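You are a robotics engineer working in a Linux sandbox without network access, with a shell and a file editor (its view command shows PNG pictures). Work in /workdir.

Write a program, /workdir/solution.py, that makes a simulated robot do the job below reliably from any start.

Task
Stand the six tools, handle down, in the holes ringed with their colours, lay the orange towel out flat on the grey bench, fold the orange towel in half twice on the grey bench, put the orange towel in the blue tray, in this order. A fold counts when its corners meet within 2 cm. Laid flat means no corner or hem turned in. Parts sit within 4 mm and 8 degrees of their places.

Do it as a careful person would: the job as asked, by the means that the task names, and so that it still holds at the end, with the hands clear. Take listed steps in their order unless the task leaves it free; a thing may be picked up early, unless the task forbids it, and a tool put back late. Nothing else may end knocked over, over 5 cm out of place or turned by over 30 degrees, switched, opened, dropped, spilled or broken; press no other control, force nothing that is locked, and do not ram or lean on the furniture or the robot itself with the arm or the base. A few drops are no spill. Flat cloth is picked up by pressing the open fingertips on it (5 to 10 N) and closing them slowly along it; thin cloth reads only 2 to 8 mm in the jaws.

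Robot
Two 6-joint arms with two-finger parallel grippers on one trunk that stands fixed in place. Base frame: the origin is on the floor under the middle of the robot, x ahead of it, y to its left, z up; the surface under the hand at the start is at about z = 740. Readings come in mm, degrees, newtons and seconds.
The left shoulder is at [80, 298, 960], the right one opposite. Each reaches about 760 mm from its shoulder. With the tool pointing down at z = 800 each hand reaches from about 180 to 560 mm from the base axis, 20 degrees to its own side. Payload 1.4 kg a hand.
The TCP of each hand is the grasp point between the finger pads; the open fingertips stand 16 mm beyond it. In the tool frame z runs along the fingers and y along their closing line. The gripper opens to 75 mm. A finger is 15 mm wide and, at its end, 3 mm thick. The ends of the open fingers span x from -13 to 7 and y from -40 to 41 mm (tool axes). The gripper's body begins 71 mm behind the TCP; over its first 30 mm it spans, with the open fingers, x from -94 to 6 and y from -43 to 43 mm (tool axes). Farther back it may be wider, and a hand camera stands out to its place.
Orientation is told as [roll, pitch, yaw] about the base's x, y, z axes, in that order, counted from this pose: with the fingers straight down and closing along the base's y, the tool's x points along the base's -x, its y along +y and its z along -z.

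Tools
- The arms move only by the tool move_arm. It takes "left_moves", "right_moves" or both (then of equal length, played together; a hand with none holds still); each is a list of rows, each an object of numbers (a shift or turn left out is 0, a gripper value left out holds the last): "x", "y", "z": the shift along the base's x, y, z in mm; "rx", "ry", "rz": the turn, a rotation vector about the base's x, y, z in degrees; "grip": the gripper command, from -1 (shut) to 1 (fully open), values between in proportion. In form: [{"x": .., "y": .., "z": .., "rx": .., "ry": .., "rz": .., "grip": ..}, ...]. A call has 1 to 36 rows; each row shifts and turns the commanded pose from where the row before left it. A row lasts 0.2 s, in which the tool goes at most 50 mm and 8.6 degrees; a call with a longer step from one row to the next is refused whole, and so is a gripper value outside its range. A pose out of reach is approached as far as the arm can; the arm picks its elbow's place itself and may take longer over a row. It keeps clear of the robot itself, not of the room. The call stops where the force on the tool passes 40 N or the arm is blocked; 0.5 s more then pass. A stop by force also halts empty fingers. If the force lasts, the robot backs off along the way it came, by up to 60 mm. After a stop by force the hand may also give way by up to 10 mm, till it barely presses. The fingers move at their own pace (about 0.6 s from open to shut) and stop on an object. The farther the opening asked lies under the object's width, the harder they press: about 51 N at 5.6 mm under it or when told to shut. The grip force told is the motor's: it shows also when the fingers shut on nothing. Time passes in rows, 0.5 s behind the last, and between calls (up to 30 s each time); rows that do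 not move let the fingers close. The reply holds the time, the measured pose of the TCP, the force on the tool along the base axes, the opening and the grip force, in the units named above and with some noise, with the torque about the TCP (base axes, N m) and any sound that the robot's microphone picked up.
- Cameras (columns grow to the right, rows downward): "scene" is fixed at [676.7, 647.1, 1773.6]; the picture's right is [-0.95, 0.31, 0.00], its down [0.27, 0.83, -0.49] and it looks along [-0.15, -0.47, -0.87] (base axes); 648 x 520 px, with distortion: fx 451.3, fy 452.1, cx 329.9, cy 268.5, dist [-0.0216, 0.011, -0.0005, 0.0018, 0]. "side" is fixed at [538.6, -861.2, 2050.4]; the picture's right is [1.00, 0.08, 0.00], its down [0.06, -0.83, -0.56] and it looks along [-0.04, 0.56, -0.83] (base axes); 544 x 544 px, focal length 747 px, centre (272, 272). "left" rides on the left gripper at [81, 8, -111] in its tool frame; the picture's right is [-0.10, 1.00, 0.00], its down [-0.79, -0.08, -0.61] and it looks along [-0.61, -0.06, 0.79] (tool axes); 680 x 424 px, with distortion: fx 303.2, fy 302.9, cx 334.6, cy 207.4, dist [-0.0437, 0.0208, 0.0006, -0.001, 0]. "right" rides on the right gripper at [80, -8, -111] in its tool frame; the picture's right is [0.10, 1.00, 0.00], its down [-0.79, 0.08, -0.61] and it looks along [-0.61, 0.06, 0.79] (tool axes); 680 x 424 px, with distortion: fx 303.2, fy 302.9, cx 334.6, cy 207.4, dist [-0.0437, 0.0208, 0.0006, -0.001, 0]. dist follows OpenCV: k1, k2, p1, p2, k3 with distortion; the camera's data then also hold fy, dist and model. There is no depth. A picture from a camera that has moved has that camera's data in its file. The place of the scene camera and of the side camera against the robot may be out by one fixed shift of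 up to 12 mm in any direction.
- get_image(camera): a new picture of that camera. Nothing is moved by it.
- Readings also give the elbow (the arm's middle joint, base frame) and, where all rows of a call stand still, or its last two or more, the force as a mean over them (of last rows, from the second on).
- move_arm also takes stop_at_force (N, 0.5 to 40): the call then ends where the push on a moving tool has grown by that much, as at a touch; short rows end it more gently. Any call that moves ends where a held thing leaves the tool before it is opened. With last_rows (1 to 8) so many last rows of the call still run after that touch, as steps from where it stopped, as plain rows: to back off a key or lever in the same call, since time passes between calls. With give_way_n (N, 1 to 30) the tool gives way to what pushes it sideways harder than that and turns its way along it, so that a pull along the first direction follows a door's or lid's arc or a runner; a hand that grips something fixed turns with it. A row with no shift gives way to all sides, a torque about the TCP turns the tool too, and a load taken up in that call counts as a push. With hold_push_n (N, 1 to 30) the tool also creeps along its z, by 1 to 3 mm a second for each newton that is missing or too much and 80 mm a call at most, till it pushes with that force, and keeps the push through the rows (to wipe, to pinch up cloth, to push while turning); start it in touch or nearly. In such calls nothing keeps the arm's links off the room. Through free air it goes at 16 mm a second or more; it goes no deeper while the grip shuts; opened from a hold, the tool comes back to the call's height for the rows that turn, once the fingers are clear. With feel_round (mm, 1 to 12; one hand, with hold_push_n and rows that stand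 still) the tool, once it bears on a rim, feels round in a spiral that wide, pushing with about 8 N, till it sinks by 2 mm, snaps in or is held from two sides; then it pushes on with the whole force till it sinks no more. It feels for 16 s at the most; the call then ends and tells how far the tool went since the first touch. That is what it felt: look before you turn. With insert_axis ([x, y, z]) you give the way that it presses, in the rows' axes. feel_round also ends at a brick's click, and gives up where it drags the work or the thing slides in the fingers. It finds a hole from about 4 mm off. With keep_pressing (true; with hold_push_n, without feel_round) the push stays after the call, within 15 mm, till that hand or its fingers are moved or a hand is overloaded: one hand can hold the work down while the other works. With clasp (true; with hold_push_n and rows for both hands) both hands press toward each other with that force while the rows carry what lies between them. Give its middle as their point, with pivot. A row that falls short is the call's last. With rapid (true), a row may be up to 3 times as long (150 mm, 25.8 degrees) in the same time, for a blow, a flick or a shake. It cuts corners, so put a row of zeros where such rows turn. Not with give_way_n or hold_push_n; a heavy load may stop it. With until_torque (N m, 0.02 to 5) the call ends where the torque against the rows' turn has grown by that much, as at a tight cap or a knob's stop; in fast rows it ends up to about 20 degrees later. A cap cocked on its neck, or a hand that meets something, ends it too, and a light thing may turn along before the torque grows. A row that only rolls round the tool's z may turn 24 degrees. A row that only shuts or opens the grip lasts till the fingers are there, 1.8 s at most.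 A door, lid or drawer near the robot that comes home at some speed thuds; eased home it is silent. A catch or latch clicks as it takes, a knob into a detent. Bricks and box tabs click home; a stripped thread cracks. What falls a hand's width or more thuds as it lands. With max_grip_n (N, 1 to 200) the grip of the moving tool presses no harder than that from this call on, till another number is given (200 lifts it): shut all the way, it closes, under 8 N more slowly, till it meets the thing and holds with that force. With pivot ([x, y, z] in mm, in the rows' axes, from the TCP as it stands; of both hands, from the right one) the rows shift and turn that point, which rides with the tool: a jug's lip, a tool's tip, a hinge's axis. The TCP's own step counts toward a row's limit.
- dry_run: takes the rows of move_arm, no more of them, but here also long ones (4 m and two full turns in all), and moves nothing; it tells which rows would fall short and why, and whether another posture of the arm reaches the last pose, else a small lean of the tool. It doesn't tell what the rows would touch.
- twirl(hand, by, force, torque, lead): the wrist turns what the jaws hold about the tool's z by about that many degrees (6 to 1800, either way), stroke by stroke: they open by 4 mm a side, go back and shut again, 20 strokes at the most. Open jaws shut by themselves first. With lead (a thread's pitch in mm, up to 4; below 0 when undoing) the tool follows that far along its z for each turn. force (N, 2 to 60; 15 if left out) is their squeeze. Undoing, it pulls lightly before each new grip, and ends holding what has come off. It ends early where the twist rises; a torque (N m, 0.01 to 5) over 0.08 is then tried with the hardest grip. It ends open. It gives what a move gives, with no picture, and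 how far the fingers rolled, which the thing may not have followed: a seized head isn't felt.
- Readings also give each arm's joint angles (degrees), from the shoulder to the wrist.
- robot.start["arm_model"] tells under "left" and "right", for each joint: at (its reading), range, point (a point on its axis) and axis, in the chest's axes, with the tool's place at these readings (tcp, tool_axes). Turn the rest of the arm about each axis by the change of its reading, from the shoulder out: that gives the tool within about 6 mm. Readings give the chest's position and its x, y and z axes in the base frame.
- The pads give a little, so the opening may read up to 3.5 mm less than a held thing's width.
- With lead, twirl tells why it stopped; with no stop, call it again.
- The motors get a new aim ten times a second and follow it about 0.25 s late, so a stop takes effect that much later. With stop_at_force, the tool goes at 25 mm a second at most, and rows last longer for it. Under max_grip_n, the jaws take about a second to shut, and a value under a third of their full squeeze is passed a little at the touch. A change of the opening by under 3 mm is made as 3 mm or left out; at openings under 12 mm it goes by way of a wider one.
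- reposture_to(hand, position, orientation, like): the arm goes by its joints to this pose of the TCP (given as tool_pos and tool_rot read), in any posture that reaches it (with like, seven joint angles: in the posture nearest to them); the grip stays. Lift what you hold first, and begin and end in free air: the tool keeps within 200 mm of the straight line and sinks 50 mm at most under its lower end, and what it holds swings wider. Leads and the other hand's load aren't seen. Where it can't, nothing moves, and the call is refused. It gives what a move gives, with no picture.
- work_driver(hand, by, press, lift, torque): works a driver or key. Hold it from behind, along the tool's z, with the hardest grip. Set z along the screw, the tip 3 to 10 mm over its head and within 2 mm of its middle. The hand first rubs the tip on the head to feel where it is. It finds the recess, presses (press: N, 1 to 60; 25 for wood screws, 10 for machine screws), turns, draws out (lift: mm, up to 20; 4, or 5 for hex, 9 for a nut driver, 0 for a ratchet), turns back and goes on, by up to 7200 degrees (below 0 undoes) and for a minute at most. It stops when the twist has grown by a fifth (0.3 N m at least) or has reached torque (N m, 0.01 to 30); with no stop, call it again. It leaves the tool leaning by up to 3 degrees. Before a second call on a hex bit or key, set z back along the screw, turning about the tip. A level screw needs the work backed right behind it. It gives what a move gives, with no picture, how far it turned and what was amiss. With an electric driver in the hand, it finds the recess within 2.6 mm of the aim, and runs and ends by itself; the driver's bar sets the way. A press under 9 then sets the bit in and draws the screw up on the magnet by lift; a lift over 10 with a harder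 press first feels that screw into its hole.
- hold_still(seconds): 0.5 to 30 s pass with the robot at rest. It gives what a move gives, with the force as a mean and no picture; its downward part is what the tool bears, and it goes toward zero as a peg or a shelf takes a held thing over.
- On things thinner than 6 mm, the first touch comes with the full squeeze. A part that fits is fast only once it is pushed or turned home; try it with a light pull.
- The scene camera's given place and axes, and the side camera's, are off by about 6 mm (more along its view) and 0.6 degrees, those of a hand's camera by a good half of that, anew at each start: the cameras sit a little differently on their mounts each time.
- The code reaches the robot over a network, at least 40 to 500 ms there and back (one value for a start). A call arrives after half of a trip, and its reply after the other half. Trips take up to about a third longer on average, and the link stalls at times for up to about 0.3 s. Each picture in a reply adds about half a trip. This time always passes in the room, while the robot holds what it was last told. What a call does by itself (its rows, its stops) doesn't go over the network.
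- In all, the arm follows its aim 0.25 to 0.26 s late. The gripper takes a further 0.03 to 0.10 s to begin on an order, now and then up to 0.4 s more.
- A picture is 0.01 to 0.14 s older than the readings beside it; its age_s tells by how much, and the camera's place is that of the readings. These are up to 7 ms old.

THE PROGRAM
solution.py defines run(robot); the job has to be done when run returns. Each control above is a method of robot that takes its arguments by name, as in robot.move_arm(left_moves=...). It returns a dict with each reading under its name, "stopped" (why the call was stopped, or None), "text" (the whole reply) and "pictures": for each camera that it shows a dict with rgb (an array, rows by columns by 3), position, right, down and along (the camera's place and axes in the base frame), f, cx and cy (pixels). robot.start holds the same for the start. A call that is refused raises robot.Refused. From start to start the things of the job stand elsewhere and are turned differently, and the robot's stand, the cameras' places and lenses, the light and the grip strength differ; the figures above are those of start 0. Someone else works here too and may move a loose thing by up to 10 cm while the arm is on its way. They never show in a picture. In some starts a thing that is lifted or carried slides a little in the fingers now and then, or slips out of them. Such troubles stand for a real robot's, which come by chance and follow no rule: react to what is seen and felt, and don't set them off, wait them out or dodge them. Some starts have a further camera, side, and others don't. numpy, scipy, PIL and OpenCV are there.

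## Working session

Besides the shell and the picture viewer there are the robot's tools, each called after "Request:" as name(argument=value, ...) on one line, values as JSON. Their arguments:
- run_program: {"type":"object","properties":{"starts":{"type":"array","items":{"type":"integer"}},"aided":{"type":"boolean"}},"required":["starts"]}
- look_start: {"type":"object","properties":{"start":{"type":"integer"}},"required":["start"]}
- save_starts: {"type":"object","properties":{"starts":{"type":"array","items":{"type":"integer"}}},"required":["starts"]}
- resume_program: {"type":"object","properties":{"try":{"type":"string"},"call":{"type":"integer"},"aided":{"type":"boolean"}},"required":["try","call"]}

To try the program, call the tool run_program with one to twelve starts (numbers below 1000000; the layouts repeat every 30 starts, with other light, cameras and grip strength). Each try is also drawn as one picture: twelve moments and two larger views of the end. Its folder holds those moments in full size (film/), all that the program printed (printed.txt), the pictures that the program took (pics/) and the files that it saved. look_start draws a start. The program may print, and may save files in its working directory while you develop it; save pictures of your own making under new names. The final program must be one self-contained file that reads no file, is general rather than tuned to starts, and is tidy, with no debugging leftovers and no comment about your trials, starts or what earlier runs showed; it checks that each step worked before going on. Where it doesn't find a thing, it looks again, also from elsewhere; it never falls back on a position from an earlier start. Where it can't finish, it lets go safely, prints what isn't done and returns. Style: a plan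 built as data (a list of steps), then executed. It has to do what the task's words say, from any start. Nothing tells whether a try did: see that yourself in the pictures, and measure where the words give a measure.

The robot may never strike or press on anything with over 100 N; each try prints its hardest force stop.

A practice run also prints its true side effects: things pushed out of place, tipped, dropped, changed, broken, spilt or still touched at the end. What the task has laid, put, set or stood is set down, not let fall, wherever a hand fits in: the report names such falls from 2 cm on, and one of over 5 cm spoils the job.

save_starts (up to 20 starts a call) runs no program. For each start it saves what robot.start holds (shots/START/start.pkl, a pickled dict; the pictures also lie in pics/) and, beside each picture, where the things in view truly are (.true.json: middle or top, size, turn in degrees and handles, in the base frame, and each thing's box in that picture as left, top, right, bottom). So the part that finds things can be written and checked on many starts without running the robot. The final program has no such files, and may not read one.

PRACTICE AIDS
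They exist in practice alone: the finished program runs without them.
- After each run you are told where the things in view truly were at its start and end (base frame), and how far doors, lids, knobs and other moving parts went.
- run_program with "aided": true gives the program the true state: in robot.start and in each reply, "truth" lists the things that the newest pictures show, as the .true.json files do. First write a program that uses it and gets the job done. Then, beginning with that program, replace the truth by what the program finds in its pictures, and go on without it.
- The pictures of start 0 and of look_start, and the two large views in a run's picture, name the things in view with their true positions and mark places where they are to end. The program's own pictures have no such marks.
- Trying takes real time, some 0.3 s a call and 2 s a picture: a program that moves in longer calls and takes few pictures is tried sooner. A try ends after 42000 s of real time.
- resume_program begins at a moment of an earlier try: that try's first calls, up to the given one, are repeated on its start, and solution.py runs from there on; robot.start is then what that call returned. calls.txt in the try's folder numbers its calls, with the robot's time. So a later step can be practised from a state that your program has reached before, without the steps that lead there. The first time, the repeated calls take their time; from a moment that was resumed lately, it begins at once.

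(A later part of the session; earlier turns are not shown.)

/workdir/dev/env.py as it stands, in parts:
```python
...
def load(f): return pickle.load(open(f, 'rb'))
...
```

```bash
cd /workdir/dev/src; cat 68_finding*
```

```text
# ---------------------------------------------------------------- finding the towel and the tray

TOWEL_LENGTH, TOWEL_WIDTH, LAYER = 408.0, 298.0, 6.0
WHOLE_BENCH = (130, -640), (900, 480)
Tip = namedtuple('Tip', 'point inward flaw')
ROUNDED, SHAPELESS = 0.8, 1.0  # the flaws of a mere end of the outline, and of a place within it
BALL = np.vstack([box_corners(-np.ones(3), np.ones(3)) * 0.66, 1.15 * np.eye(3), -1.15 * np.eye(3)])


def disc(radius):
    return cv2.getStructuringElement(cv2.MORPH_ELLIPSE, (2 * int(radius) + 1,) * 2)


def grown(mask, radius):
    return cv2.dilate(mask.astype(np.uint8), disc(radius)) > 0


def largest_patch(mask):
    count, labels, stats, _ = cv2.connectedComponentsWithStats(mask.astype(np.uint8))
    return labels == 1 + stats[1:, cv2.CC_STAT_AREA].argmax() if count > 1 else mask


def over_area(view, low, high):
    """The pixels whose rays come down on this part of the bench."""
    height, width = view.free.shape
    ground = view.on_level(4.0 * np.stack(np.meshgrid(np.arange(width // 4), np.arange(height // 4)), -1) + 2, BENCH)[..., :2]
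    inside = ((ground > low) & (ground < high)).all(-1)
    return (cv2.resize(inside.astype(np.uint8), (width, height), interpolation=cv2.INTER_NEAREST) > 0) & (view.free > 0)


def patches_like(core, amount, least, floor, alike, area):
    """The patches that reach into the area and have the least share of the core's amount of colour, against what lies around the core."""
    if core.sum() < 120:
        return np.zeros_like(core)
    full, around = np.median(amount[core]), max(np.percentile(amount[grown(core, 20) & ~grown(core, 4)], 35), floor)
    mask = (amount > around + least * (full - around)) & alike
    mask = cv2.morphologyEx(cv2.morphologyEx(mask.astype(np.uint8), cv2.MORPH_OPEN, disc(1)), cv2.MORPH_CLOSE, disc(2))
    count, labels = cv2.connectedComponents(mask)
    strong = np.bincount(labels[area & (amount > 0.7 * full)], minlength=count)
    return (strong[labels] > 25 + 0.03 * np.bincount(labels.ravel())[labels]) & (mask > 0)


def mark_things(view):
    """Notes in the view which pixels show the towel and which the tray."""
    red, green, blue = cv2.GaussianBlur(view.rgb.astype(np.float32), (0, 0), 0.7).transpose(2, 0, 1)
    warmth, redness = (red - blue) / (red + green + blue + 15), (red - green) / (red - blue + 1e-3)
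    area = over_area(view, (190, -420), (820, 330))
    core = largest_patch(~grown(~(area & (warmth > 0.27) & (red > 45) & (abs(redness - 0.66) < 0.13)), 2))
    shade = np.median(redness[core]) if core.any() else 0
    view.towel = patches_like(core, warmth, 0.36, -0.03, (redness > shade - 0.11) & (redness < shade + 0.32), area)
    area = over_area(view, WHOLE_BENCH[0], (900, 100))
    view.tray = patches_like(largest_patch(area & (warmth < -0.13) & (abs(redness - 0.45) < 0.25)), -warmth, 0.28, -0.08, abs(redness - 0.45) < 0.5, area)


def look(scene, name):
    """A view with the towel and the tray marked in it, and all but the tray that may stand before them hidden."""
    view = scene.rig.look(name)
    beside_fingers = view.free > 0
    middle, half = np.array(PLATFORM)
    parts = [box_corners((-60, y, 793), (middle[0] + half[0] + 6, y + 110, 868)) for y in range(-440, 440, 110)]
    for arm in scene.rig.arms.values():
        centres, radii = body_of(arm.side, arm.pose, arm.width)
        balls = [centre + (radius + 8) * BALL for centre, radius in zip([arm_base(arm.side), *centres[:9]], [50, *radii[:9]])]
        parts += [np.vstack(pair) for pair in zip(balls, balls[1:])]
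        if arm.name != name:
            hand = gripper_parts(arm.width) + [box_corners((-30, -10, -190), (90, 10, -125))]
            parts += [(arm.pose[0] + part[:, None] @ arm.pose[1].T + 7 * BALL).reshape(-1, 3) for part in hand]
    view.hide(parts)
    mark_things(view)
    view.hide([scene.stand.to_base(box_corners((STAND_X - 15, -100, 0), (STAND_X + 15, 100, STAND_TOP + TOOL_LENGTH - HOLE_DEPTH + 5)))])
    board = view.covered_by([scene.board.to_base(box_corners((-175, -115, 0), (175, 115, BOARD_TOP + 2))),
                             scene.board.to_base(box_corners((-174, -85, 0), (100, 85, 42))),
                             scene.stand.to_base(box_corners((STAND_X - 32, -109, 0), (STAND_X + 32, 109, STAND_TOP + 3)))])
    view.free[board & ~view.covered_by([scene.board.to_base(board_outline(5))])] = 0
    # the fingers and the board shine orange beside the towel, so only a wide patch on the board counts
    wide = cv2.morphologyEx(view.towel.astype(np.uint8), cv2.MORPH_OPEN, disc(min(22 * view.focal[0] / length(view.pose[0] - scene.board.pose[0]), 30)))
    view.towel &= beside_fingers & (~board | (wide > 0))
    return view


def overview(scene, arms):
    """Views from the fixed cameras, and from these hands raised at their own sides."""
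    middle = at_height(scene.workplace + [190, 0], BENCH)
    goals = {}
    for arm in arms:
        R = hand_axes(-62 * arm.side, 3)
        goals[arm] = middle - 500 * R @ unit([-0.54, 0, 0.84]) - R @ arm.mount()[0], R
    travel(scene, goals, dict.fromkeys(arms, FULL_OPENING), rest=4)
    return [look(scene, name) for name in [arm.name for arm in arms] + list(scene.rig.fixed)]


def rim_of(view, mask, other):
    """Pixel places on the mask's outline where nothing else stands before it."""
    contours = cv2.findContours(mask.astype(np.uint8), cv2.RETR_EXTERNAL, cv2.CHAIN_APPROX_NONE)[0]
    uv = np.vstack([np.zeros((0, 2), int)] + [contour[::2, 0] for contour in contours])
    clear = cv2.erode(((view.free > 0) & ~other).astype(np.uint8), disc(3), borderValue=0)
    return uv[clear[uv[:, 1], uv[:, 0]] > 0] + 0.5


def rectangle(middle, yaw, half):
    """Corners, counter-clockwise from the one that is near and left at yaw 0."""
    return middle[:2] + np.array([[-1, 1], [-1, -1], [1, -1], [1, 1]]) * half @ rz(yaw)[:2, :2].T


def frame_yaw(corners):
    """The heading of a rectangle's sides, within a quarter turn of the base's x."""
    return wrap(heading(corners[2] + corners[3] - corners[0] - corners[1]), 180)


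def sizes_of(corners):
    """The lengths of the near, right, far and left side."""
    return length(np.roll(corners, -1, 0) - corners)


def outside_sides(corners, points):
    """How far each point lies outside each side of a convex outline."""
    sides = unit(np.roll(corners, -1, 0) - corners)
    normals = sides[:, ::-1] * [1, -1]
    return points[..., :2] @ normals.T - (corners * normals).sum(1)


def fit_slab(rims, corners, heights, firmness):
    """Fits the four corners of a slab that lies on the bench to its rims, given as pairs of a view and pixel places.

    heights gives its height at each side, and firmness how well it keeps its shape.
    Also tells what length of each side was seen, and how much of the rims near it agrees."""
    grounds = [np.vstack([view.on_level(uv, BENCH + z)[:, :2] for view, uv in rims if len(uv)] + [np.zeros((0, 2))]) for z in (1, 31)]
    first = corners - corners.mean(0)

    def misses(corners):
        low, high = (outside_sides(corners, ground) for ground in grounds)
        return np.minimum(low, low + (high - low) * (np.array(heights) - 1) / 30)

    def misfit(x, near, scale, guess):
        corners = x[3:].reshape(4, 2) + x[:2] + first @ rz(x[2])[:2, :2].T
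        miss = misses(corners)[near].max(1) / scale
        return np.concatenate([np.sign(miss) * np.sqrt(np.log1p(miss ** 2)), (x[:3] - guess) / [25, 25, 8], x[3:] * firmness])

    x = np.concatenate([corners.mean(0), np.zeros(9)])
    guess = x[:3].copy()
    for scale in (10, 4, 2):
        near = abs(misses(corners).max(1)) < 4 * scale
        x = least_squares(misfit, x, args=(near, scale, guess), max_nfev=20).x
        corners = x[3:].reshape(4, 2) + x[:2] + first @ rz(x[2])[:2, :2].T
    miss = misses(corners)
    agree = abs(miss.max(1)) < 6
    seen = [8.0 * len(np.unique(grounds[0][agree & (miss.argmax(1) == k)] @ unit(corners[(k + 1) % 4] - corners[k]) // 8)) for k in range(4)]
    return corners, np.array(seen), agree.sum() / max((abs(miss.max(1)) < 45).sum(), 1)


def creases_in(view):
    """The pixels of the towel at which its shading changes sharply: at ridges, and at hems that lie on it."""
    inner = cv2.erode((view.towel & (view.free > 0)).astype(np.uint8), disc(3), borderValue=0).astype(np.float32)
    level = np.log(view.rgb.astype(np.float32).sum(2) + 10)
    fine, coarse = (cv2.GaussianBlur(level * inner, (0, 0), s) / (cv2.GaussianBlur(inner, (0, 0), s) + 1e-6) for s in (1.5, 4.5))
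    return abs(fine - coarse) * inner > 0.06


class Footprint:
    """Where on a level the views show a thing, and where they show that there is none of it.

    Unknown things may stand before the fixed cameras, so these count only where no hand sees the bench."""

    def __init__(self, views, masks, z):
        self.plan = plan = Plan(*WHOLE_BENCH, 2.0)
        shown, self.bare, self.creased, settled = np.zeros((4, *plan.shape), bool)
        for view, mask in sorted(zip(views, masks), key=lambda pair: pair[0].name not in SIDES):
            here = plan.lay(view, mask.astype(np.float32), z) > 0.5
            clear = plan.lay(view, view.free * ~grown(view.towel & ~mask, 2), z) > 0.99
            shown |= here
            if view.name in SIDES:
                self.creased |= plan.lay(view, creases_in(view).astype(np.float32), z) > 0.5
                self.bare |= clear & ~here
                settled |= clear
            else:
                self.bare |= clear & ~here & ~settled
        covered = shown & ~self.bare
        self.covered = covered & largest_patch(grown(cv2.erode(covered.astype(np.uint8), disc(3)), 11))
        self.cells = plan.xy[self.covered]
        self.area = len(self.cells) * plan.cell ** 2

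    def creased_within(self, corners, margin):
        """The creased area that lies more than the margin inside an outline."""
        return (outside_sides(corners, self.plan.xy[self.creased]).max(1) < -margin).sum() * self.plan.cell ** 2

    def lack_at(self, corners):
        """How far each corner lies out on the bare bench."""
        return cdist(corners, self.plan.xy[~self.bare]).min(1)

    def end_toward(self, outward, near=None, pull=0.0):
        """The middle of the outline's end in a heading, as a tip; near restricts it to the surroundings of a point, to which pull draws it."""
        cells = self.cells if near is None else self.cells[length(self.cells - near[:2]) < 130]
        if len(cells) < 100:
            raise Failure('the towel is not in view')
        out = cells @ along(outward)[:2] - (pull * length(cells - near[:2]) if pull else 0)
        middle = cells[out > out.max() - 14].mean(0)
        point = cells[(length(cells - middle) - 0.9 * out).argmin()]
        return Tip(at_height(point, BENCH), heading(cells[length(cells - point) < 40].mean(0) - point), ROUNDED)

    def tip_near(self, point, within):
        return min((tip for tip in self.tips() if length(tip.point - point) < within), key=lambda tip: length(tip.point - point), default=None)

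    def box(self):
        """The least rectangle about the thing, or None."""
        if len(self.cells) < 1000:
            return None
        middle, size, yaw = cv2.minAreaRect(self.cells.astype(np.float32))
        return rectangle(np.array(middle), wrap(yaw, 90), np.array(size if abs(wrap(yaw, 180)) < 45 else size[::-1]) / 2)

    def is_packet(self):
        """Whether it is the towel, folded up."""
        box = self.box()
        return box is not None and 0.84 * sizes_of(box)[:2].prod() < self.area < 0.62 * TOWEL_LENGTH * TOWEL_WIDTH

    def tips(self):
        """The outline's tips, each as its place, the heading into the cloth, and how unlike a free square corner it is."""
        plan, rim = self.plan, self.covered & grown(self.bare, 1)
        filled = self.covered + 0.5 * (~self.covered & ~self.bare)
        near, far = (cv2.filter2D(filled, -1, disc(r / plan.cell) / disc(r / plan.cell).sum()) for r in (20, 46))
        share = np.where(rim, near + far, 9) / 2
        found = []
        while share.min() < 0.41 and len(found) < 8:
            cell = np.unravel_index(share.argmin(), share.shape)
            away = plan.xy - plan.xy[cell]
            distance = length(away)
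            share[distance < 36] = 9
            tip = self.covered & (distance < 44)
            flaw = abs(near[cell] - 0.27) + abs(far[cell] - 0.26) + 0.4 * self.creased[tip].mean()
            if tip.sum() > 0.09 * (distance < 44).sum():
                found.append(Tip(at_height(plan.xy[cell], BENCH), heading(away[tip].mean(0)), flaw))
        return found


def towel_footprint(views, z=BENCH + 4):
    return Footprint(views, [view.towel for view in views], z)


def fit_towel(views, corners, heights, firmness=0.1):
    return fit_slab([(view, rim_of(view, view.towel, view.tray)) for view in views if view.name in SIDES], corners, heights, firmness)


def fit_tray(scene, views):
    """Takes the tray's place from the views if they show it; tells whether they do."""
    rims = [(view, rim_of(view, view.tray, view.towel)) for view in views]
    guesses = [(scene.tray.pose[0], scene.tray.yaw)] if scene.tray else []
    box = Footprint(views, [view.tray for view in views], BENCH + TRAY_TOP / 2).box()
    if box is not None:
        guesses += [(box.mean(0), heading(box[3] - box[0]) + quarter) for quarter in (0, 90)]
    for middle, yaw in guesses:
        corners, seen, share = fit_slab(rims, rectangle(middle, yaw, TRAY_HALF), [TRAY_TOP] * 4, 0.6)
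        LOG('   tray', ''.join(view.name[0] for view in views), corners.mean(0), heading(corners[3] - corners[0]), seen, share)
        if share > 0.65 and seen[::2].sum() > 70 and seen[1::2].sum() > 70:
            scene.note_tray(corners.mean(0), frame_yaw(corners))
            return True
    return False
```

```bash
cd /workdir/dev/src; cat 50_survey*
```

```text
# ---------------------------------------------------------------- what stands on the bench

PLATFORM = (0, 0, 828), (168, 435, 35)  # middle and half size of the slab that the arms stand on
TRAY_HALF, TRAY_WALL, TRAY_TOP, TRAY_FLOOR = np.array([150.0, 120.0]), 6.0, 30.0, 4.0


def box_gap(points, centre, half):
    outside = abs(points - centre) - half
    return length(np.maximum(outside, 0)) + np.minimum(outside.max(-1), 0)


def tool_gap(points, handle):
    end, axis = handle
    s = np.clip((points - end) @ axis, 0, TOOL_LENGTH)
    return length(points - end - np.outer(s, axis)) - np.where(s > HANDLE_LENGTH + 15, HEAD_RADIUS, HANDLE_RADIUS)


def level_pose(xy, yaw):
    return at_height(xy, BENCH), rz(yaw)


class Fixture:
    """A rigid thing with a frame of its own, which pictures of its edges keep up to date."""
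    middle = np.zeros(3)

    def __init__(self, pose):
        self.pose = pose

    @property
    def yaw(self):
        return heading(self.pose[1][:, 0])

    def to_base(self, points):
        return self.pose[0] + np.asarray(points, float) @ self.pose[1].T

    def to_local(self, points):
        return (np.asarray(points, float) - self.pose[0]) @ self.pose[1]

    def placed(self, pose):
        return chain(self.pose, pose)

    def anchor(self, view, guesses=()):
        """The thing's frame as the view shows it, or None; it is sought where it was and at the guessed frames."""
        trials = [(self.pose, 3.0, 0.5, (6, 4, 3, 2)), (self.pose, 4.0, 0.5, (16, 10, 6, 4, 3, 2))]
        trials += [(guess, 12.0, 1.5, (12, 8, 5, 3, 2)) for guess in guesses]
        best = (None, None, 0, 0.0)
        for frame, shift, twist, reaches in trials:
            fit = fit_camera(view, chain(undo(frame), view.pose), np.repeat([shift, twist], 3), self.edges, reaches)
            best = max(best, fit, key=lambda f: f[2])
            if best[3] > 0.85:
                break
        pose, _, agree, share = best
        frame = chain(view.pose, undo(pose)) if agree >= 22 and share > 0.5 else None
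        LOG('   anchor', type(self).__name__, view.name, agree, share, frame and frame[0] + frame[1] @ self.middle - self.to_base(self.middle))
        if frame and agree >= 50:
            R = rz(heading(frame[1][:, 0]))
            self.pose = frame[0] + (frame[1] - R) @ self.middle, R
        return frame


class Board(Fixture):
    """The board: which tool belongs in which notch, and where the tools lie that do not stand yet."""

    def __init__(self, pose, notches):
        super().__init__(pose)
        self.notches = notches
        self.lying = {colour: self.in_notch(colour) for colour in COLOURS}

    def in_notch(self, colour):
        return np.array([NOTCH_X[self.notches[colour]], HANDLE_END_Y, NOTCH_Z]), np.array([0.0, -1.0, 0.0])

    def edges(self, eye):
        return board_edges(eye, self.lying)

    def gap(self, points, but=None):
        points = self.to_local(points)
        return np.min([box_gap(points, (0, 0, 0), (*BOARD_HALF, BOARD_TOP))] + [box_gap(points, (-40, y, 0), (130, 4, RAIL_TOP)) for y in RAIL_Y]
                      + [tool_gap(points, handle) for colour, handle in self.lying.items() if colour != but], axis=0)


class Stand(Fixture):
    """The stand, in the frame that the board has while the stand is at its place on it."""
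    middle = np.array([STAND_X, 0.0, STAND_TOP])

    def __init__(self, pose, rings):
        super().__init__(pose)
        self.rings, self.filled = rings, set()

    def hole(self, colour):
        return hole_place(self.rings[colour])

    def in_hole(self, colour):
        return self.hole(colour) - HOLE_DEPTH * UP, UP

    def edges(self, eye):
        return stand_edges(eye, self.rings)

    def gap(self, points):
        points = self.to_local(points)
        return np.min([box_gap(points, (STAND_X, 0, 0), (*STAND_HALF, STAND_TOP))] + [tool_gap(points, self.in_hole(c)) for c in self.filled], axis=0)


class Tray(Fixture):
    """The tray, in a frame on the bench under its middle, x along its length."""

    @property
    def corners(self):
        return rectangle(self.pose[0], self.yaw, TRAY_HALF)

    def is_near(self, other, distance, angle):
        return length(self.pose[0] - other.pose[0]) < distance and abs(wrap(self.yaw - other.yaw, 180)) < angle

    def gap(self, points):
        points = self.to_local(points)
        wall = abs(box_gap(points[:, :2], 0, TRAY_HALF - TRAY_WALL / 2)) - TRAY_WALL / 2
        return np.maximum(wall, points[:, 2] - TRAY_TOP)


class Scene:
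    """The robot and all that is known about the bench."""

    def __init__(self, robot):
        self.rig = Rig(robot)
        self.board = self.stand = self.tray = None
        self.workplace = np.array([260.0, 0.0])  # the middle of the flat towel's near hem
        self.tray_moved = np.zeros(3)  # the shift and turn that the robot has given the tray
        self.tray_touched = False  # whether it may have given it more since the tray was last seen
        self.towel = None  # its corners, while it lies flat or folded
        self.pickups = 0  # how often it was taken up as a heap
        self.holds = {}  # for each hand with cloth, its axes while the cloth runs from it along the base's x

    def note_tray(self, xy, yaw):
        if self.tray_touched:
            self.tray_moved += np.append(xy[:2] - self.tray.pose[0][:2], wrap(yaw - self.tray.yaw, 180))
        self.tray, self.tray_touched = Tray(level_pose(xy, yaw)), False

    @property
    def tray_home(self):
        """The tray as it would stand without the robot's doing."""
        return Tray(level_pose(self.tray.pose[0][:2] - self.tray_moved[:2], self.tray.yaw - self.tray_moved[2]))

    def gap(self, points, but=None):
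        """How far each point is from the rigid things on the bench."""
        return np.min([self.board.gap(points, but)] + [thing.gap(points) for thing in (self.stand, self.tray) if thing and thing is not but], axis=0)

    def clearance(self, points, but=None):
        """The least distance of these points from the bench and the rigid things on it."""
        return min(points[:, 2].min() - BENCH, self.gap(points, but).min())

    def room(self, arm, pose, opening, other=None, but=None):
        """The least distance of an arm from the things, the robot and the other arm; the fingertips may touch the bench."""
        centres, radii = body_of(arm.side, pose, opening)
        gaps = np.minimum(self.gap(centres, but), box_gap(centres, *PLATFORM))
        behind_tips = (centres - pose[0]) @ pose[1][:, 2] < -20
        room = min((gaps - radii).min(), centres[behind_tips, 2].min() - BENCH)
        if other is not None:
            others, sizes = body_of(-arm.side, other, 45)
            apart = cdist(centres, others) - radii[:, None] - sizes
            room = min(room, apart.min() - 6, apart[1:4].min() - 20, apart[:, 1:4].min() - 20)
        return room


# ---------------------------------------------------------------- finding the board and calibrating on it

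def viewing_pose(arm, target, distance, yaw, roll=0.0):
    """A hand pose that shows the target in the free upper half of the picture, as nearly from above as the arm allows."""
    for lean in range(0, 70, 4):
        R = hand_axes(yaw, lean, roll)
        pose = target - distance * R @ unit([-0.43, 0, 0.9]) - R @ arm.mount()[0], R
        if arm.slack(pose) > 6 and pose[0][0] > 200 and pose[0][2] > BENCH + 120:
            return pose
    return None


def sight_board(view, board, stand):
    """The camera's pose against the untouched board from this picture alone, with its information matrix, or None."""
    marks = {c: np.array([end + s * axis for s in np.linspace(8, HANDLE_LENGTH - 8, 8)] + [stand.hole(c) + 10 * along(a) for a in range(0, 360, 60)])
             for c, (end, axis) in board.lying.items() if c != 'black'}
    pose = align_colours(view, chain(undo(board.pose), view.pose), marks)
    for spread, reaches in (((10.0, 1.5), (8, 5, 3) if view.name in SIDES else (4, 3)), ((30.0, 4.0), (3, 2))):
        pose, information, agree, share = fit_camera(view, pose, np.repeat(spread, 3), lambda eye: np.hstack([board.edges(eye), stand.edges(eye)]), reaches)
    LOG('  sight', view.name, agree, share)
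    return (pose, information) if agree > 70 and share > 0.7 else None


def calibrate(rig, place, sightings, fingertips):
    """Fits the board's place, the arms' errors and the fixed cameras to all sightings of the board at once."""
    names = list(rig.arms) + list(rig.fixed)
    spreads = [ARM_ERROR_SPREAD if name in rig.arms else np.repeat([6.0, 0.5], 3) for name in names]
    cuts = np.cumsum([3] + [len(s) for s in spreads])[:-1]
    floor = np.diag(np.repeat([0.7, 0.15], 3) ** 2)
    weights = [np.linalg.cholesky(np.linalg.inv(3 * np.linalg.inv(information) + floor)).T for _, _, information in sightings]

    def misfit(x):
        place, *errors = np.split(x, cuts)
        errors, trial = dict(zip(names, errors)), undo(level_pose(place, place[2]))
        out = [x[3:] / np.concatenate(spreads)]
        for (view, seen, _), weight in zip(sightings, weights):
            e = errors[view.name]
            if view.name in rig.arms:
                arm = rig.arms[view.name]
                pose = chain(trial, arm.camera(forward(arm.side, arm.true_joints(*view.joints, e)), e))
            else:
                pose = chain(trial, nudged(view.pose, e))
            out.append(weight @ np.append(pose[0] - seen[0], turn_of(pose[1] @ seen[1].T)))
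        for view, tips in fingertips:
            out.append((view.project(FINGERTIPS, rig.arms[view.name].mount(errors[view.name])) - tips).ravel() / 0.8)
        return np.concatenate(out)

    solved = least_squares(misfit, np.append(place, np.zeros(sum(map(len, spreads)))), loss='soft_l1', f_scale=2.0, max_nfev=25)
    misses = length(solved.fun[len(solved.x) - 3:][:6 * len(sightings)].reshape(-1, 6))
    if misses.max() > 8 and len(sightings) > 6:
        return calibrate(rig, place, [s for s, miss in zip(sightings, misses) if miss < misses.max()], fingertips)
    place, *errors = np.split(solved.x, cuts)
    return level_pose(place, place[2]), dict(zip(names, errors)), solved.fun


def rest_pose(arm):
    """Raised at its own side, out of the cameras' and the other arm's way."""
    return np.array([260.0, 400.0 * arm.side, 1020.0]), hand_axes(25 * arm.side, 20)


def look_at(rig, arm, target, distance, swerve=0.0):
    """A picture of the target from above by this hand, or None if it is out of the arm's range."""
    poses = (viewing_pose(arm, target, distance, heading(target - arm_base(arm.side)) + swerve - more * arm.side) for more in (0, 45, 90))
    pose = next((pose for pose in poses if pose), None)
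    if pose is None:
        return None
    rig.move({arm: [raised(arm.pose, max(pose[0][2] - arm.pose[0][2], 0)), (at_height(pose[0], max(pose[0][2], BENCH + 215)), pose[1])]}, straight=False, rest=4)
    return rig.look(arm.name)


def withdraw(rig):
    """Raises both hands and takes them to their rest."""
    rig.move({arm: [raised(arm.pose, max(BENCH + 215 - arm.pose[0][2], 0))] for arm in rig.arms.values()}, rest=0)
    rig.move({arm: [rest_pose(arm)] for arm in rig.arms.values()}, straight=False, rest=3)


# Looks at the board by each hand: the place along it, the distance, the hand's heading and its roll.
SURVEY_SHOTS = {'left': ((-20, 330, 0, 0), (20, 260, -45, 10), (60, 250, 30, -12), (-60, 260, 85, 0), (10, 250, 70, -25), (0, 280, 110, 15)),
                'right': ((-20, 430, 55, 0), (30, 380, 25, 20), (0, 380, 95, -10), (-30, 420, 75, 15), (0, 400, 45, -15), (20, 330, 65, 5))}


def locate_board(rig):
    """The rough frame of the board, from the fixed cameras and, if need be, from several places of the left hand."""
    views = [rig.look(name) for name in list(rig.fixed) + ['left']]
    for xy in ((430, 280), (430, 80), (560, 400), None):
        place, yaw, score = max((search_board(view) for view in views), key=lambda found: found[2])
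        if score > 0.45 or xy is None and score > 0.3:
            return level_pose(place, yaw), views
        views += [view for view in [xy and look_at(rig, rig.left, at_height(xy, BENCH), 400)] if view]
    raise Failure('the tool board is not in view')


def survey(scene):
    """Finds the board, reads its colours, looks at it from several sides with each hand, and calibrates."""
    rig = scene.rig
    rig.move({arm: [rest_pose(arm)] for arm in rig.arms.values()}, straight=False, openings=dict.fromkeys(rig.arms.values(), FULL_OPENING), rest=3)
    for attempt in range(3):
        frame, views = locate_board(rig)
        for arm in (rig.right, rig.left):
            for x, distance, yaw, roll in SURVEY_SHOTS[arm.name]:
                pose = viewing_pose(arm, frame[0] + frame[1] @ [x, 0, NOTCH_Z], distance - 25 * attempt, yaw + 7 * attempt, roll)
                if pose is not None:
                    rig.move({arm: [pose]}, straight=False, rest=4)
                    views.append(rig.look(arm.name))
            if arm is rig.right:
                rig.move({arm: [rest_pose(arm)]}, straight=False)
        if learn_from(scene, views) or attempt == 2 and scene.board:
            return
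        withdraw(rig)
    raise Failure('the tool board cannot be made out')


def learn_from(scene, views):
    """Reads the colours' order and calibrates; tells whether each hand saw the board often enough."""
    rig = scene.rig
    found = [(view, *search_board(view)) for view in views if view.name == 'left']
    place = np.median([(*xy, yaw) for _, xy, yaw, _ in found], axis=0)
    amounts = sum(score * (length(xy - place[:2]) < 25) * read_colours(view, xy, yaw) for view, xy, yaw, score in found)
    board, stand = Board(level_pose(place, place[2]), assign_colours(amounts[:, :6])), Stand(None, assign_colours(amounts[:, 6:]))
    sightings = [(view, *seen) for view in views for seen in [sight_board(view, board, stand)] if seen]
    counts = [sum(view.name == name for view, _, _ in sightings) for name in SIDES]
    if counts[0] < 2:
        return False
    fingertips = []
    for arm in rig.arms.values():
        own = [view for view in views if view.name == arm.name]
        tips = find_fingertips(own) if len(own) > 3 else None
        if tips is not None and length(tips - own[0].project(FINGERTIPS, arm.given_mount)).max() < 30:
            fingertips.append((own[0], tips))
    board.pose, errors, fun = calibrate(rig, place, sightings, fingertips)
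    stand.pose, scene.board, scene.stand = board.pose, board, stand
    for name, error in errors.items():
        if name in rig.arms:
            rig.arms[name].errors = error
        else:
            rig.fixed[name] = nudged(rig.fixed[name], error)
    LOG('survey', len(views), ''.join(v.name[0] for v, _, _ in sightings), len(fingertips), board.pose[0], board.yaw, 'cost', (fun ** 2).sum(), len(fun), errors)
    return min(counts) >= 3
```

```bash
cd /workdir/runs; for s in 155 169; do echo == $s; grep -n "home\|  wall\|tray has moved\|  tray " 084_start$s/log.txt | cut -c1-200 | tail -42; done
```

```text
== 155
20:  64.5 #32    tray rs [ 373.8 -325.8] -5.03 [  0. 168. 216. 248.] 0.98
23:  71.3 #34    tray r [ 368.4 -328.2] -4.89 [  0.  80. 176. 248.] 0.99
24:  79.3 #38   wall 2.6 [  0. 117.  29.] [ 400.  -386.4  740. ] [ 0.8 -0.4  3.2]
27:  90.2 #46    tray rs [ 400.4 -384.3] -1.24 [  0. 224. 192. 296.] 0.89
77: 223.5 #102    tray rs [ 400.7 -384.8] -1.28 [  0. 216. 200. 288.] 0.87
104: 285.4 #127    tray rs [ 400.  -383.9] -1.3 [  0. 224. 192. 288.] 0.9
194: 525.0 #226    tray rs [ 400.9 -385.8] -1.36 [  0. 216. 176. 288.] 0.79
222: 587.3 #252    tray rs [ 400.5 -385.6] -1.39 [  0. 216. 176. 288.] 0.81
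226: 593.1 #257    tray rs [ 400.6 -385.6] -1.41 [  0. 216. 176. 288.] 0.79
266: 672.8 #308    tray rs [ 400.  -384.1] -1.25 [  0. 224. 168. 288.] 0.87
284: 704.6 #322    tray rs [ 400.7 -383.7] -1.1 [  0. 216. 192. 288.] 0.94
326: 782.4 #373    tray rs [ 400.2 -384.2] -1.23 [  0. 224. 184. 280.] 0.9
345: 821.0 #389    tray rs [ 399.3 -383.7] -1.28 [  0. 216. 184. 280.] 0.91
361: 861.1 #406    tray rs [ 399.9 -383.8] -1.27 [  0. 224. 184. 288.] 0.91
375: 888.5 #417    tray rss [ 403.2 -381. ] -1.12 [248. 296. 216. 304.] 0.71
380: 907.0 #425    tray rs [ 399.4 -383.5] -1.28 [  0. 224. 192. 288.] 0.88
381: 907.0 #425    tray rs [ 399.4 -383.5] -1.28 [  0. 224. 192. 288.] 0.88
382: 913.4 #428    tray r [ 398.5 -393.2] -0.9 [144. 200. 248. 192.] 1.0
389: 919.4 #432    tray rs [ 400.7 -384. ] -1.16 [  0. 216. 200. 296.] 0.89
390: 919.4 #432   home [ 28.2 -59.9   3.5]
392: 925.7 #434    tray r [ 388.8 -395.5] -1.37 [  0. 248. 152. 184.] 0.99
393: 933.2 #438   wall 2.6 [  -0. -117.   29.] [ 372.5 -324.1  740. ] [-0.4  0.1  2. ]
396: 943.6 #445    tray rs [ 381.1 -324.6] -5.08 [ 64. 200. 208. 320.] 0.87
397: 943.6 #445   home [20.6 11.1 -0.5]
399: 950.0 #447    tray r [ 371.4 -335.5] -5.7 [  0. 248. 144. 200.] 0.93
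400: 957.3 #451   wall 2.6 [  -0. -117.   29.] [ 360.5 -335.7  740. ] [0.3 0.3 2.8]
403: 966.5 #458    tray rs [ 371.9 -329.2] -4.52 [ 72. 184. 184. 320.] 0.86
404: 966.5 #458   home [21.  17.5  0.6]
406: 972.9 #460    tray r [ 361.8 -339.8] -5.11 [  0. 256. 144. 192.] 0.94
407: 980.6 #464   wall 2.6 [  -0. -117.   29.] [ 350.8 -346.6  740. ] [-0.1  0.5  2.4]
410: 990.0 #471    tray rs [ 363.6 -340.4] -4.76 [ 72. 176. 216. 320.] 0.91
411: 990.0 #471   home [22.8 16.8  0.9]
413: 996.4 #473    tray r [ 352.5 -351.2] -5.37 [  0. 256. 152. 192.] 0.95
414:1004.5 #477   wall 2.6 [  -0. -117.   29.] [ 340.8 -357.3  740. ] [-0.1  0.3  3.4]
417:1014.0 #484    tray rs [ 351.6 -352.9] -5.52 [ 40. 152. 168. 320.] 0.89
418:1014.0 #484   home [22.  15.1  0.8]
420:1020.3 #486    tray r [ 340.  -363.4] -5.84 [  0. 248. 144. 192.] 0.97
421:1028.4 #490   wall 2.6 [  -0. -117.   29.] [ 329.6 -368.   740. ] [0.3 0.3 2.9]
== 169
21:  67.4 #34    tray rs [ 401.2 -337.8] 13.27 [248. 296. 240. 312.] 0.96
24:  73.1 #36    tray r [ 394.4 -342.5] 13.81 [  0.  80. 176. 248.] 0.97
25:  80.9 #41   wall 2.7 [  0. 117.  29.] [ 401.2 -410.5  740. ] [ 0.5 -0.1  3.3]
28:  91.6 #49    tray rs [ 411.7 -404. ] 0.72 [240. 304. 240. 320.] 0.96
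81: 218.2 #105    tray rs [ 411.7 -404.6] 0.81 [240. 304. 240. 320.] 0.95
192: 512.7 #231    tray rs [ 411.7 -403.9] 0.83 [248. 304. 232. 312.] 0.95
219: 574.7 #257    tray rs [ 411.5 -404.2] 0.84 [240. 304. 232. 320.] 0.96
245: 633.8 #283    tray rs [ 411.3 -404.1] 0.84 [240. 304. 240. 320.] 0.95
273: 691.9 #309    tray rs [ 411.1 -404.3] 0.93 [240. 304. 232. 320.] 0.94
301: 751.8 #334    tray rs [ 411.9 -404. ] 0.83 [248. 296. 240. 312.] 0.97
329: 811.0 #359    tray rs [ 411.3 -404.1] 0.76 [248. 296. 240. 320.] 0.94
357: 868.0 #384    tray rs [ 411.1 -404. ] 0.89 [240. 304. 240. 320.] 0.94
363: 873.2 #389    tray rs [ 412.3 -404.5] 0.64 [248. 296. 248. 312.] 0.97
368: 876.8 #393    tray rs [ 411.5 -404.1] 0.76 [240. 304. 240. 320.] 0.95
369: 876.8 #393   home [ 16.7 -61.5 -13.3]
371: 882.4 #395    tray r [ 393.  -418.2] 0.39 [  0. 232. 160. 120.] 1.0
372: 882.4 #395 TROUBLE the tray has moved
374: 887.2 #399    tray rs [ 411.4 -404.3] 0.83 [240. 296. 240. 320.] 0.95
375: 887.2 #399   home [ 16.7 -61.5 -13.3]
377: 893.0 #401    tray r [ 393.5 -417.9] 0.41 [  0. 232. 168. 120.] 1.0
378: 893.0 #401 TROUBLE the tray has moved
380: 897.8 #405    tray rs [ 411.4 -404.2] 0.9 [240. 304. 248. 320.] 0.95
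381: 897.8 #405   home [ 16.7 -61.5 -13.3]
383: 903.1 #407    tray r [ 393.8 -417.9] 0.5 [  0. 240. 160. 120.] 1.0
384: 903.1 #407 TROUBLE the tray has moved
386: 907.9 #411    tray rs [ 411.5 -404. ] 0.87 [240. 304. 248. 320.] 0.95
387: 907.9 #411   home [ 16.7 -61.5 -13.3]
389: 913.2 #413    tray r [ 393.6 -417.9] 0.44 [  0. 240. 160. 136.] 1.0
390: 913.2 #413 TROUBLE the tray has moved
392: 918.0 #417    tray rs [ 411.4 -404.1] 0.69 [240. 304. 240. 320.] 0.95
393: 918.0 #417   home [ 16.7 -61.5 -13.3]
395: 923.8 #419    tray r [ 393.6 -417.9] 0.41 [  0. 232. 152. 136.] 1.0
396: 923.8 #419 TROUBLE the tray has moved
```

```bash
cd /workdir/runs; awk '$1>1085 && $1<1175' 084_start165/log.txt | cut -c1-420 | head -60
```

```text
1090.6 #587   low [2.8 0.7 3.5] [-0.9  0.9  1.9]
1094.1 #588   shut [-4.1 -6.2 -0.4] [ 0.8 -2.7 13.9] 8.5 | [[497,-90,743],[476,-96,766],[493,-89,750],[503,-87,758]] 0.23
1094.1 #588   HELD 8.5 [37.2 34.  -0.4] [[-4.0, -45.0, 3.0], [-1.0, -51.0, 18.0], [-11.0, -24.0, 26.0], [-3.0, -41.0, 10.0]]
1094.1 #588    carry {'r': '-1/13/49/92 -1/13/31/161 -1/13/15/156 -1/21/13/162'}
1099.1 #589   HUNG 8.2 [[-14.0, -33.0, 5.0], [1.0, -41.0, 13.0], [-7.0, -12.0, 20.0], [-4.0, -32.0, 6.0]]
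1099.1 #589    carry {'r': '0/29/28/169 0/21/31/162 0/13/29/156 0/16/48/111 -1/20/59/63 -1/20/62/42'}
1104.9 #590   IN 8.2 [ 3.9 -0.3 13.3] [[-4.0, -43.0, 17.0], [8.0, -49.0, 29.0], [-1.0, -21.0, 37.0], [3.0, -39.0, 22.0]]
1106.6 #591    carry {'r': '0/21/58/40 0/21/46/64'}
1108.7 #592    travel 70 0 40.09 58.09
1114.0 #597    tray rs [ 575.6 -343.9] 2.37 [232. 296. 160. 320.] 0.93
1114.0 #597   slab [[320, 70], [357, -145], [498, -101], [468, 85]] [148. 219. 149. 189.] 0.79 lack [ 5.4 21.7  5.6  0.9] creased 4744.0 | [[511,-90,743],[478,-121,764],[491,-112,743],[514,-87,754]] 0.26
1114.0 #597 CARRIED True 11.68 | [[511.0,-90.0,743.0],[514.0,-87.0,754.0],[478.0,-121.0,764.0],[491.0,-112.0,743.0]]
1114.0 #597 CARRY V1 11.68 | [[511.0,-90.0,743.0],[514.0,-87.0,754.0],[478.0,-121.0,764.0],[491.0,-112.0,743.0]]
1114.0 #597    travel 70 0 73.65 91.65
1120.8 #599   sight right [[11.0, 9.0], [3.0, 24.0], [17.0, -0.0], [7.0, -4.0]] [160.  56. 152. 120.] 0.91
1120.8 #599   corner right 2 [ 511.5 -108.1] [-3.7 -6.3] [ 0. 56. 72.  0.] 0.79
1128.9 #604   low [-3.4 -1.1 -6.7] [ 6.7  2.  -0.3]
1131.7 #605   REPLY {'stopped': 'stopped in row 11 (right hand): the force on the tool passed its limit at 40 N (the readings are from after the stop); the commanded pose is now the measured one', 'right hand out of reach, approached as far as the arm can': "row 11 (row 11: the arm can't take that pose from this posture; short by 12.0 mm and 2.0 degrees)"}
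1132.8 #606   REPLY {'stopped': 'stopped in row 3 (right hand): the force on the tool passed its limit at 40 N (the readings are from after the stop); the commanded pose is now the measured one', 'right hand out of reach, approached as far as the arm can': "row 2 (row 2: the arm can't take that pose from this posture; short by 9.0 mm and 2.0 degrees)"}
1136.4 #607   REPLY {'stopped': 'stopped in row 4 (right hand): the force on the tool passed its limit at 41 N (the readings are from after the stop); the commanded pose is now the measured one'}
1136.4 #607   shut [-19.8  -3.  -33.3] [-22.7  -8.3   7.6] 5.8 | [[500,-90,743],[479,-116,759],[488,-96,746],[492,-77,757]] 0.26
1136.4 #607   HELD 5.8 [ 67.6  21.1 -33.3] [[-47.0, -27.0, 36.0], [-33.0, -32.0, 50.0], [-48.0, 6.0, 52.0], [-42.0, -15.0, 39.0]]
1136.4 #607    carry {'r': '48/13/37/59 48/13/26/149 48/13/15/158 49/17/16/172'}
1143.2 #608   REPLY {'stopped': 'stopped in row 25 (right hand): the arm was blocked; the commanded pose is now the measured one'}
1143.2 #608 TROUBLE the arms were stopped: stopped in row 25 (right hand): the arm was blocked; the commanded pose is now the measured one | [[584,-125,743],[432,-3,752],[451,5,939],[462,33,933]] 0.34 
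1143.2 #608    travel 70 0 139.93 157.93
1144.5 #609    carry {'r': '46/17/21/145 46/8/17/126 46/7/32/66'}
1145.5 #610   REPLY {'right hand out of reach, approached as far as the arm can': 'row 1 (row 1: joint 3, 4 at its end (1 is at the shoulder); short by 14.0 mm and 4.0 degrees)'}
1149.8 #612   REPLY {'stopped': 'stopped in row 10 (right hand): the arm was blocked; the commanded pose is now the measured one'}
1151.4 #613    carry {'r': '46/15/19/143 47/24/26/162'}
1152.5 #614   REPLY {'right hand out of reach, approached as far as the arm can': 'row 1 (row 1: joint 3, 4 at its end (1 is at the shoulder); short by 4.0 mm and 2.0 degrees)'}
1154.5 #616   REPLY {'right hand out of reach, approached as far as the arm can': 'row 1 (row 1: joint 3, 4 at its end (1 is at the shoulder); short by 18.0 mm and 4.0 degrees)'}
1156.5 #618   REPLY {'right hand out of reach, approached as far as the arm can': 'row 1 (row 1: joint 3, 4 at its end (1 is at the shoulder); short by 33.0 mm and 5.0 degrees)'}
1158.7 #620   REPLY {'right hand out of reach, approached as far as the arm can': 'row 1 (row 1: joint 3, 4 at its end (1 is at the shoulder); short by 31.0 mm and 5.0 degrees)'}
1159.8 #621    travel 70 0 113.88 131.88
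1161.7 #622   REPLY {'right hand out of reach, approached as far as the arm can': 'row 5 (row 5: joint 3 at its end (1 is at the shoulder); short by 3.0 mm and 1.0 degrees)'}
1164.6 #625   REPLY {'right hand out of reach, approached as far as the arm can': 'row 1 (row 1: joint 3 at its end (1 is at the shoulder); short by 23.0 mm and 2.0 degrees)'}
1167.5 #628   REPLY {'right hand out of reach, approached as far as the arm can': 'row 1 (row 1: joint 3 at its end (1 is at the shoulder); short by 26.0 mm and 2.0 degrees)'}
1170.6 #631   REPLY {'right hand out of reach, approached as far as the arm can': 'row 1 (row 1: joint 3 at its end (1 is at the shoulder); short by 27.0 mm and 2.0 degrees)'}
1173.5 #634   REPLY {'right hand out of reach, approached as far as the arm can': 'row 1 (row 1: joint 3 at its end (1 is at the shoulder); short by 36.0 mm and 3.0 degrees)'}
```

```bash
cd /workdir; python3 dev/v.py 084 169 155 | cut -c1-220
```

```text
169: tray |0.3 R2:28/f0.14/w4.2 trail373 L0:54/f0.80/w4.6 S470>450 flaps L3:68/f0.05/w4.2 A2(71,96 w182 z17 51%) |0.53 !the right hand cannot get at the towel!
    R2:100/f0.80/w4.0 trail244 L0:70/f0.14/w6.7 S380>338 trail221 R1:111/f0.22/w7.8 S285>278 S380>321 trail264 L0:27/f0.10/w4.2 S380>359 trail316 R2:19/f0.09/w4.6 S380>375 S470>457 flaps L3:25/f0.11/w4.2 A2(49,49 w188 z9
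    !the tray has moved!
    !the tray has moved!
    !the tray has moved!
    !the tray has moved!
    !the tray has moved!
    !the tray is not back in its place!
155: tray |0.28 R2:13/f0.09/w3.5 trail404 L0:13/f0.15/w3.5 S470>458 flaps L3:63/f0.16/w4.2 A2(64,62 w202 z10 62%) |0.64 L0:44/f0.14/w6.7 R1:10/f0.07/w4.2 A2(155,86 w124 z3 57%) |0.58 pinch/w8.0 trail228 L3:98/f0.16/w4.8 
    pinch/w3.2,3.8 <DONE #308 t672 0.51 759.0 [278. 280.   8.   3. 285. 287.]>
    <DONE #322 t704 0.5 757.0 [287. 289.   8.   3. 294. 296.]>
    pinch/w9.0,8.6 <DONE #373 t782 0.27 774.0 [13.  9.  7. 22.  7. 17.]>
    pinch/w9.0 pinch/w9.3 pinch/w9.0 <DONE #428 t913 0.26 783.0 [10. 10. 25. 20. 21. 34.]>
    tray tray tray tray tray !the tray is not back in its place!
```

```bash
cd /workdir/runs/084_start165; ls | head -30; ls film pics | tail -30; sed -n '598,615p' calls.txt | cut -c1-600; tail -5 printed.txt | cut -c1-300
```

```text
calls.txt
cp_143.pkl
cp_193.pkl
cp_209.pkl
cp_261.pkl
cp_29.pkl
cp_316.pkl
cp_441.pkl
cp_493.pkl
cp_510.pkl
cp_563.pkl
d001_over.pkl
d002_tip.pkl
d003_trail.pkl
d004_tip.pkl
d005_tips.pkl
d006_tip.pkl
d007_over.pkl
d008_tip.pkl
d009_tip.pkl
d010_over.pkl
d011_over.pkl
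d012_over.pkl
d013_after.pkl
d014_hover.pkl
d015_hover.pkl
d016_apex.pkl
d017_apex.pkl
d018_near.pkl
d019_near.pkl
603_left.json
603_left.png
604_right.json
604_right.png
605_scene.json
605_scene.png
606_side.json
606_side.png
608_right.json
608_right.png
620_left.json
620_left.png
621_right.json
621_right.png
622_scene.json
622_scene.png
623_side.json
623_side.png
625_right.json
625_right.png
637_left.json
637_left.png
638_right.json
638_right.png
639_scene.json
639_scene.png
640_side.json
640_side.png
642_right.json
642_right.png
598 1120.8 s move_arm
599 1121.0 s get_image
600 1122.9 s move_arm
601 1124.2 s move_arm
602 1125.5 s move_arm
603 1127.0 s move_arm
604 1128.9 s move_arm
605 1131.7 s move_arm
606 1132.8 s move_arm
607 1136.4 s move_arm
608 1143.2 s move_arm
609 1144.5 s move_arm
610 1145.5 s move_arm
611 1146.7 s reposture_to
612 1149.8 s move_arm
613 1151.4 s move_arm
614 1152.5 s move_arm
615 1153.6 s reposture_to
Could not put the towel in the tray: the arms were stopped: stopped in row 25 (right hand): the arm was blocked; the commanded pose is now the measured one.
Could not look at the bench: an arm does not get through.
Could not look at the bench: an arm does not get through.
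Could not put the tray back: an arm does not get through.
```

```bash
cd /workdir/runs/084_start165; ls film; ls ..| grep -i 084 | head -30; ls pics | tail -12; python3 - <<'E'
import json,glob
for f in sorted(glob.glob('pics/*_right.json'))[-5:]:
    d=json.load(open(f)); print(f,{k:v for k,v in d.items() if k in('position','along','right')})
E
```

```text
00_0s.png
01_57s.png
02_130s.png
03_201s.png
04_345s.png
05_492s.png
06_597s.png
07_689s.png
08_852s.png
09_964s.png
10_1173s.png
11_1265s.png
084_start150
084_start152
084_start155
084_start156
084_start157
084_start159
084_start162
084_start163
084_start164
084_start165
084_start167
084_start169
625_right.json
625_right.png
637_left.json
637_left.png
638_right.json
638_right.png
639_scene.json
639_scene.png
640_side.json
640_side.png
642_right.json
642_right.png
pics/608_right.json {'position': [374.2, -123.0, 940.2], 'right': [0.0359, 0.9608, 0.2748], 'along': [0.7908, 0.1407, -0.5956]}
pics/621_right.json {'position': [312.9, -252.8, 1134.8], 'right': [-0.9382, 0.3417, -0.0545], 'along': [0.2773, 0.6485, -0.7089]}
pics/625_right.json {'position': [377.8, -115.3, 937.3], 'right': [-0.108, 0.9584, 0.2642], 'along': [0.7627, 0.2503, -0.5963]}
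pics/638_right.json {'position': [313.5, -252.4, 1136.5], 'right': [-0.9406, 0.3348, -0.0552], 'along': [0.2727, 0.6489, -0.7104]}
pics/642_right.json {'position': [483.6, -172.7, 933.1], 'right': [-0.9146, 0.3944, 0.09], 'along': [0.2746, 0.7685, -0.5778]}
```

```bash
cd /workdir/dev/src; cat 10_geometry*
```

```text
import re
from collections import namedtuple
from functools import lru_cache, partial

import cv2
import numpy as np
from scipy.ndimage import gaussian_filter1d
from scipy.optimize import least_squares, linear_sum_assignment
from scipy.spatial.distance import cdist
from scipy.spatial.transform import Rotation

# Lengths are in mm and angles in degrees.

BENCH = 740.0
UP = np.array([0.0, 0.0, 1.0])


class Failure(Exception):
    """A step could not be done."""


TROUBLES = Failure, ValueError  # the fits raise the second where pictures give them too little to go on


# ---------------------------------------------------------------- geometry

def unit(v):
    v = np.asarray(v, float)
    return v / (np.linalg.norm(v, axis=-1, keepdims=True) + 1e-12)


def length(v):
    return np.linalg.norm(v, axis=-1)


def turn(vector):
    return cv2.Rodrigues(np.radians(np.asarray(vector, float)))[0]


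def turn_of(R):
    return Rotation.from_matrix(R).as_rotvec(degrees=True)


def rx(a):
    return turn([a, 0, 0])


def ry(a):
    return turn([0, a, 0])


def rz(a):
    return turn([0, 0, a])


def heading(v):
    return np.degrees(np.arctan2(v[1], v[0]))


def along(a):
    return np.array([np.cos(np.radians(a)), np.sin(np.radians(a)), 0.0])


def wrap(a, period=360.0):
    return (a + period / 2) % period - period / 2


def at_height(p, z):
    return np.array([p[0], p[1], z], float)


def hand_axes(yaw, lean=0.0, roll=0.0):
    """Tool axes with the fingers down, leaning toward the heading yaw and rolled to its left."""
    return rz(yaw) @ rx(roll) @ ry(180 - lean)


def nudged(pose, x):
    """A pose shifted by x[:3] and turned about its own origin by x[3:6]."""
    return pose[0] + x[:3], turn(x[3:6]) @ pose[1]


def chain(a, b):
    """The pose b, given in the frame a, as seen from outside that frame."""
    return a[0] + a[1] @ b[0], a[1] @ b[1]


def undo(pose):
    return -pose[1].T @ pose[0], pose[1].T


def shifted(pose, shift):
    return pose[0] + shift, pose[1]


def raised(pose, height):
    return shifted(pose, height * UP)


def swing_onto(a, b):
    """The least turn that takes the direction a to b."""
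    return turn(unit(np.cross(a, b)) * np.degrees(np.arctan2(length(np.cross(a, b)), np.dot(a, b))))


# ---------------------------------------------------------------- arm kinematics
# Joints, counted alike on both sides: swing, shoulder, elbow, wrist pitch, wrist yaw, wrist roll.

SIDES = {'left': 1, 'right': -1}
UPPER_ARM, FOREARM, WRIST_LINK, SHOULDER_OUT, ELBOW_BEND = 264.0, 252.2, 74.0, 20.0, 13.76
WRIST_TO_TCP = np.array([43.97, 0.0, 166.3])


def arm_base(side):
    return np.array([60.0, 300.0 * side, 960.0])


def arm_chain(side, q):
    """Shoulder, elbow, wrist pitch joint, wrist centre, and the tool's axes."""
    pitch = q[1] + q[2] + q[3]
    a = np.radians([90, q[1], q[1] + q[2] - ELBOW_BEND, pitch])
    links = np.array([SHOULDER_OUT, UPPER_ARM, FOREARM, WRIST_LINK])
    points = arm_base(side) + np.outer(np.cumsum(links * np.sin(a)), along(q[0])) + np.outer(np.cumsum(links * np.cos(a)), UP)
    return points, rz(q[0]) @ ry(pitch) @ rx(q[4]) @ rz(q[5])


def forward(side, q):
    points, R = arm_chain(side, q)
    return points[3] + R @ WRIST_TO_TCP, R


def inverse(side, p, R):
    w = p - R @ WRIST_TO_TCP - arm_base(side)
    swing = heading(w)
    M = rz(-swing) @ R
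    pitch = np.degrees(np.arctan2(M[0, 2], M[2, 2])) % 360
    yaw = np.degrees(np.arcsin(np.clip(-M[1, 2], -1, 1)))
    roll = np.degrees(np.arctan2(M[1, 0], M[1, 1]))
    out = np.hypot(w[0], w[1]) - SHOULDER_OUT - WRIST_LINK * np.sin(np.radians(pitch))
    up = w[2] - WRIST_LINK * np.cos(np.radians(pitch))
    bend = np.arccos(np.clip((out ** 2 + up ** 2 - UPPER_ARM ** 2 - FOREARM ** 2) / (2 * UPPER_ARM * FOREARM), -1, 1))
    shoulder = np.degrees(np.arctan2(out, up) - np.arctan2(FOREARM * np.sin(bend), UPPER_ARM + FOREARM * np.cos(bend)))
    elbow = np.degrees(bend) + ELBOW_BEND
    return np.array([swing, shoulder, elbow, pitch - shoulder - elbow, yaw, roll])


def slack(q):
    """Degrees left to the nearest joint limit, or to a nearly stretched elbow."""
    return min(q[1] + 60, 112 - q[1], q[2] - 24, 170 - q[2], 88 - abs(q[3]), 88 - abs(q[4]), 118 - abs(q[5]))


def jacobian(side, q):
    """Shift (mm) and turn (degrees) of the tool for one degree at each joint."""
    points, R = arm_chain(side, q)
    tcp = points[3] + R @ WRIST_TO_TCP
    across = along(q[0] + 90)
    axes = np.array([UP, across, across, across, R @ rz(-q[5])[:, 0], R[:, 2]])
    pivots = np.array([arm_base(side), *points, points[3]])
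    return np.vstack([np.radians(np.cross(axes, tcp - pivots)).T, axes.T])
```

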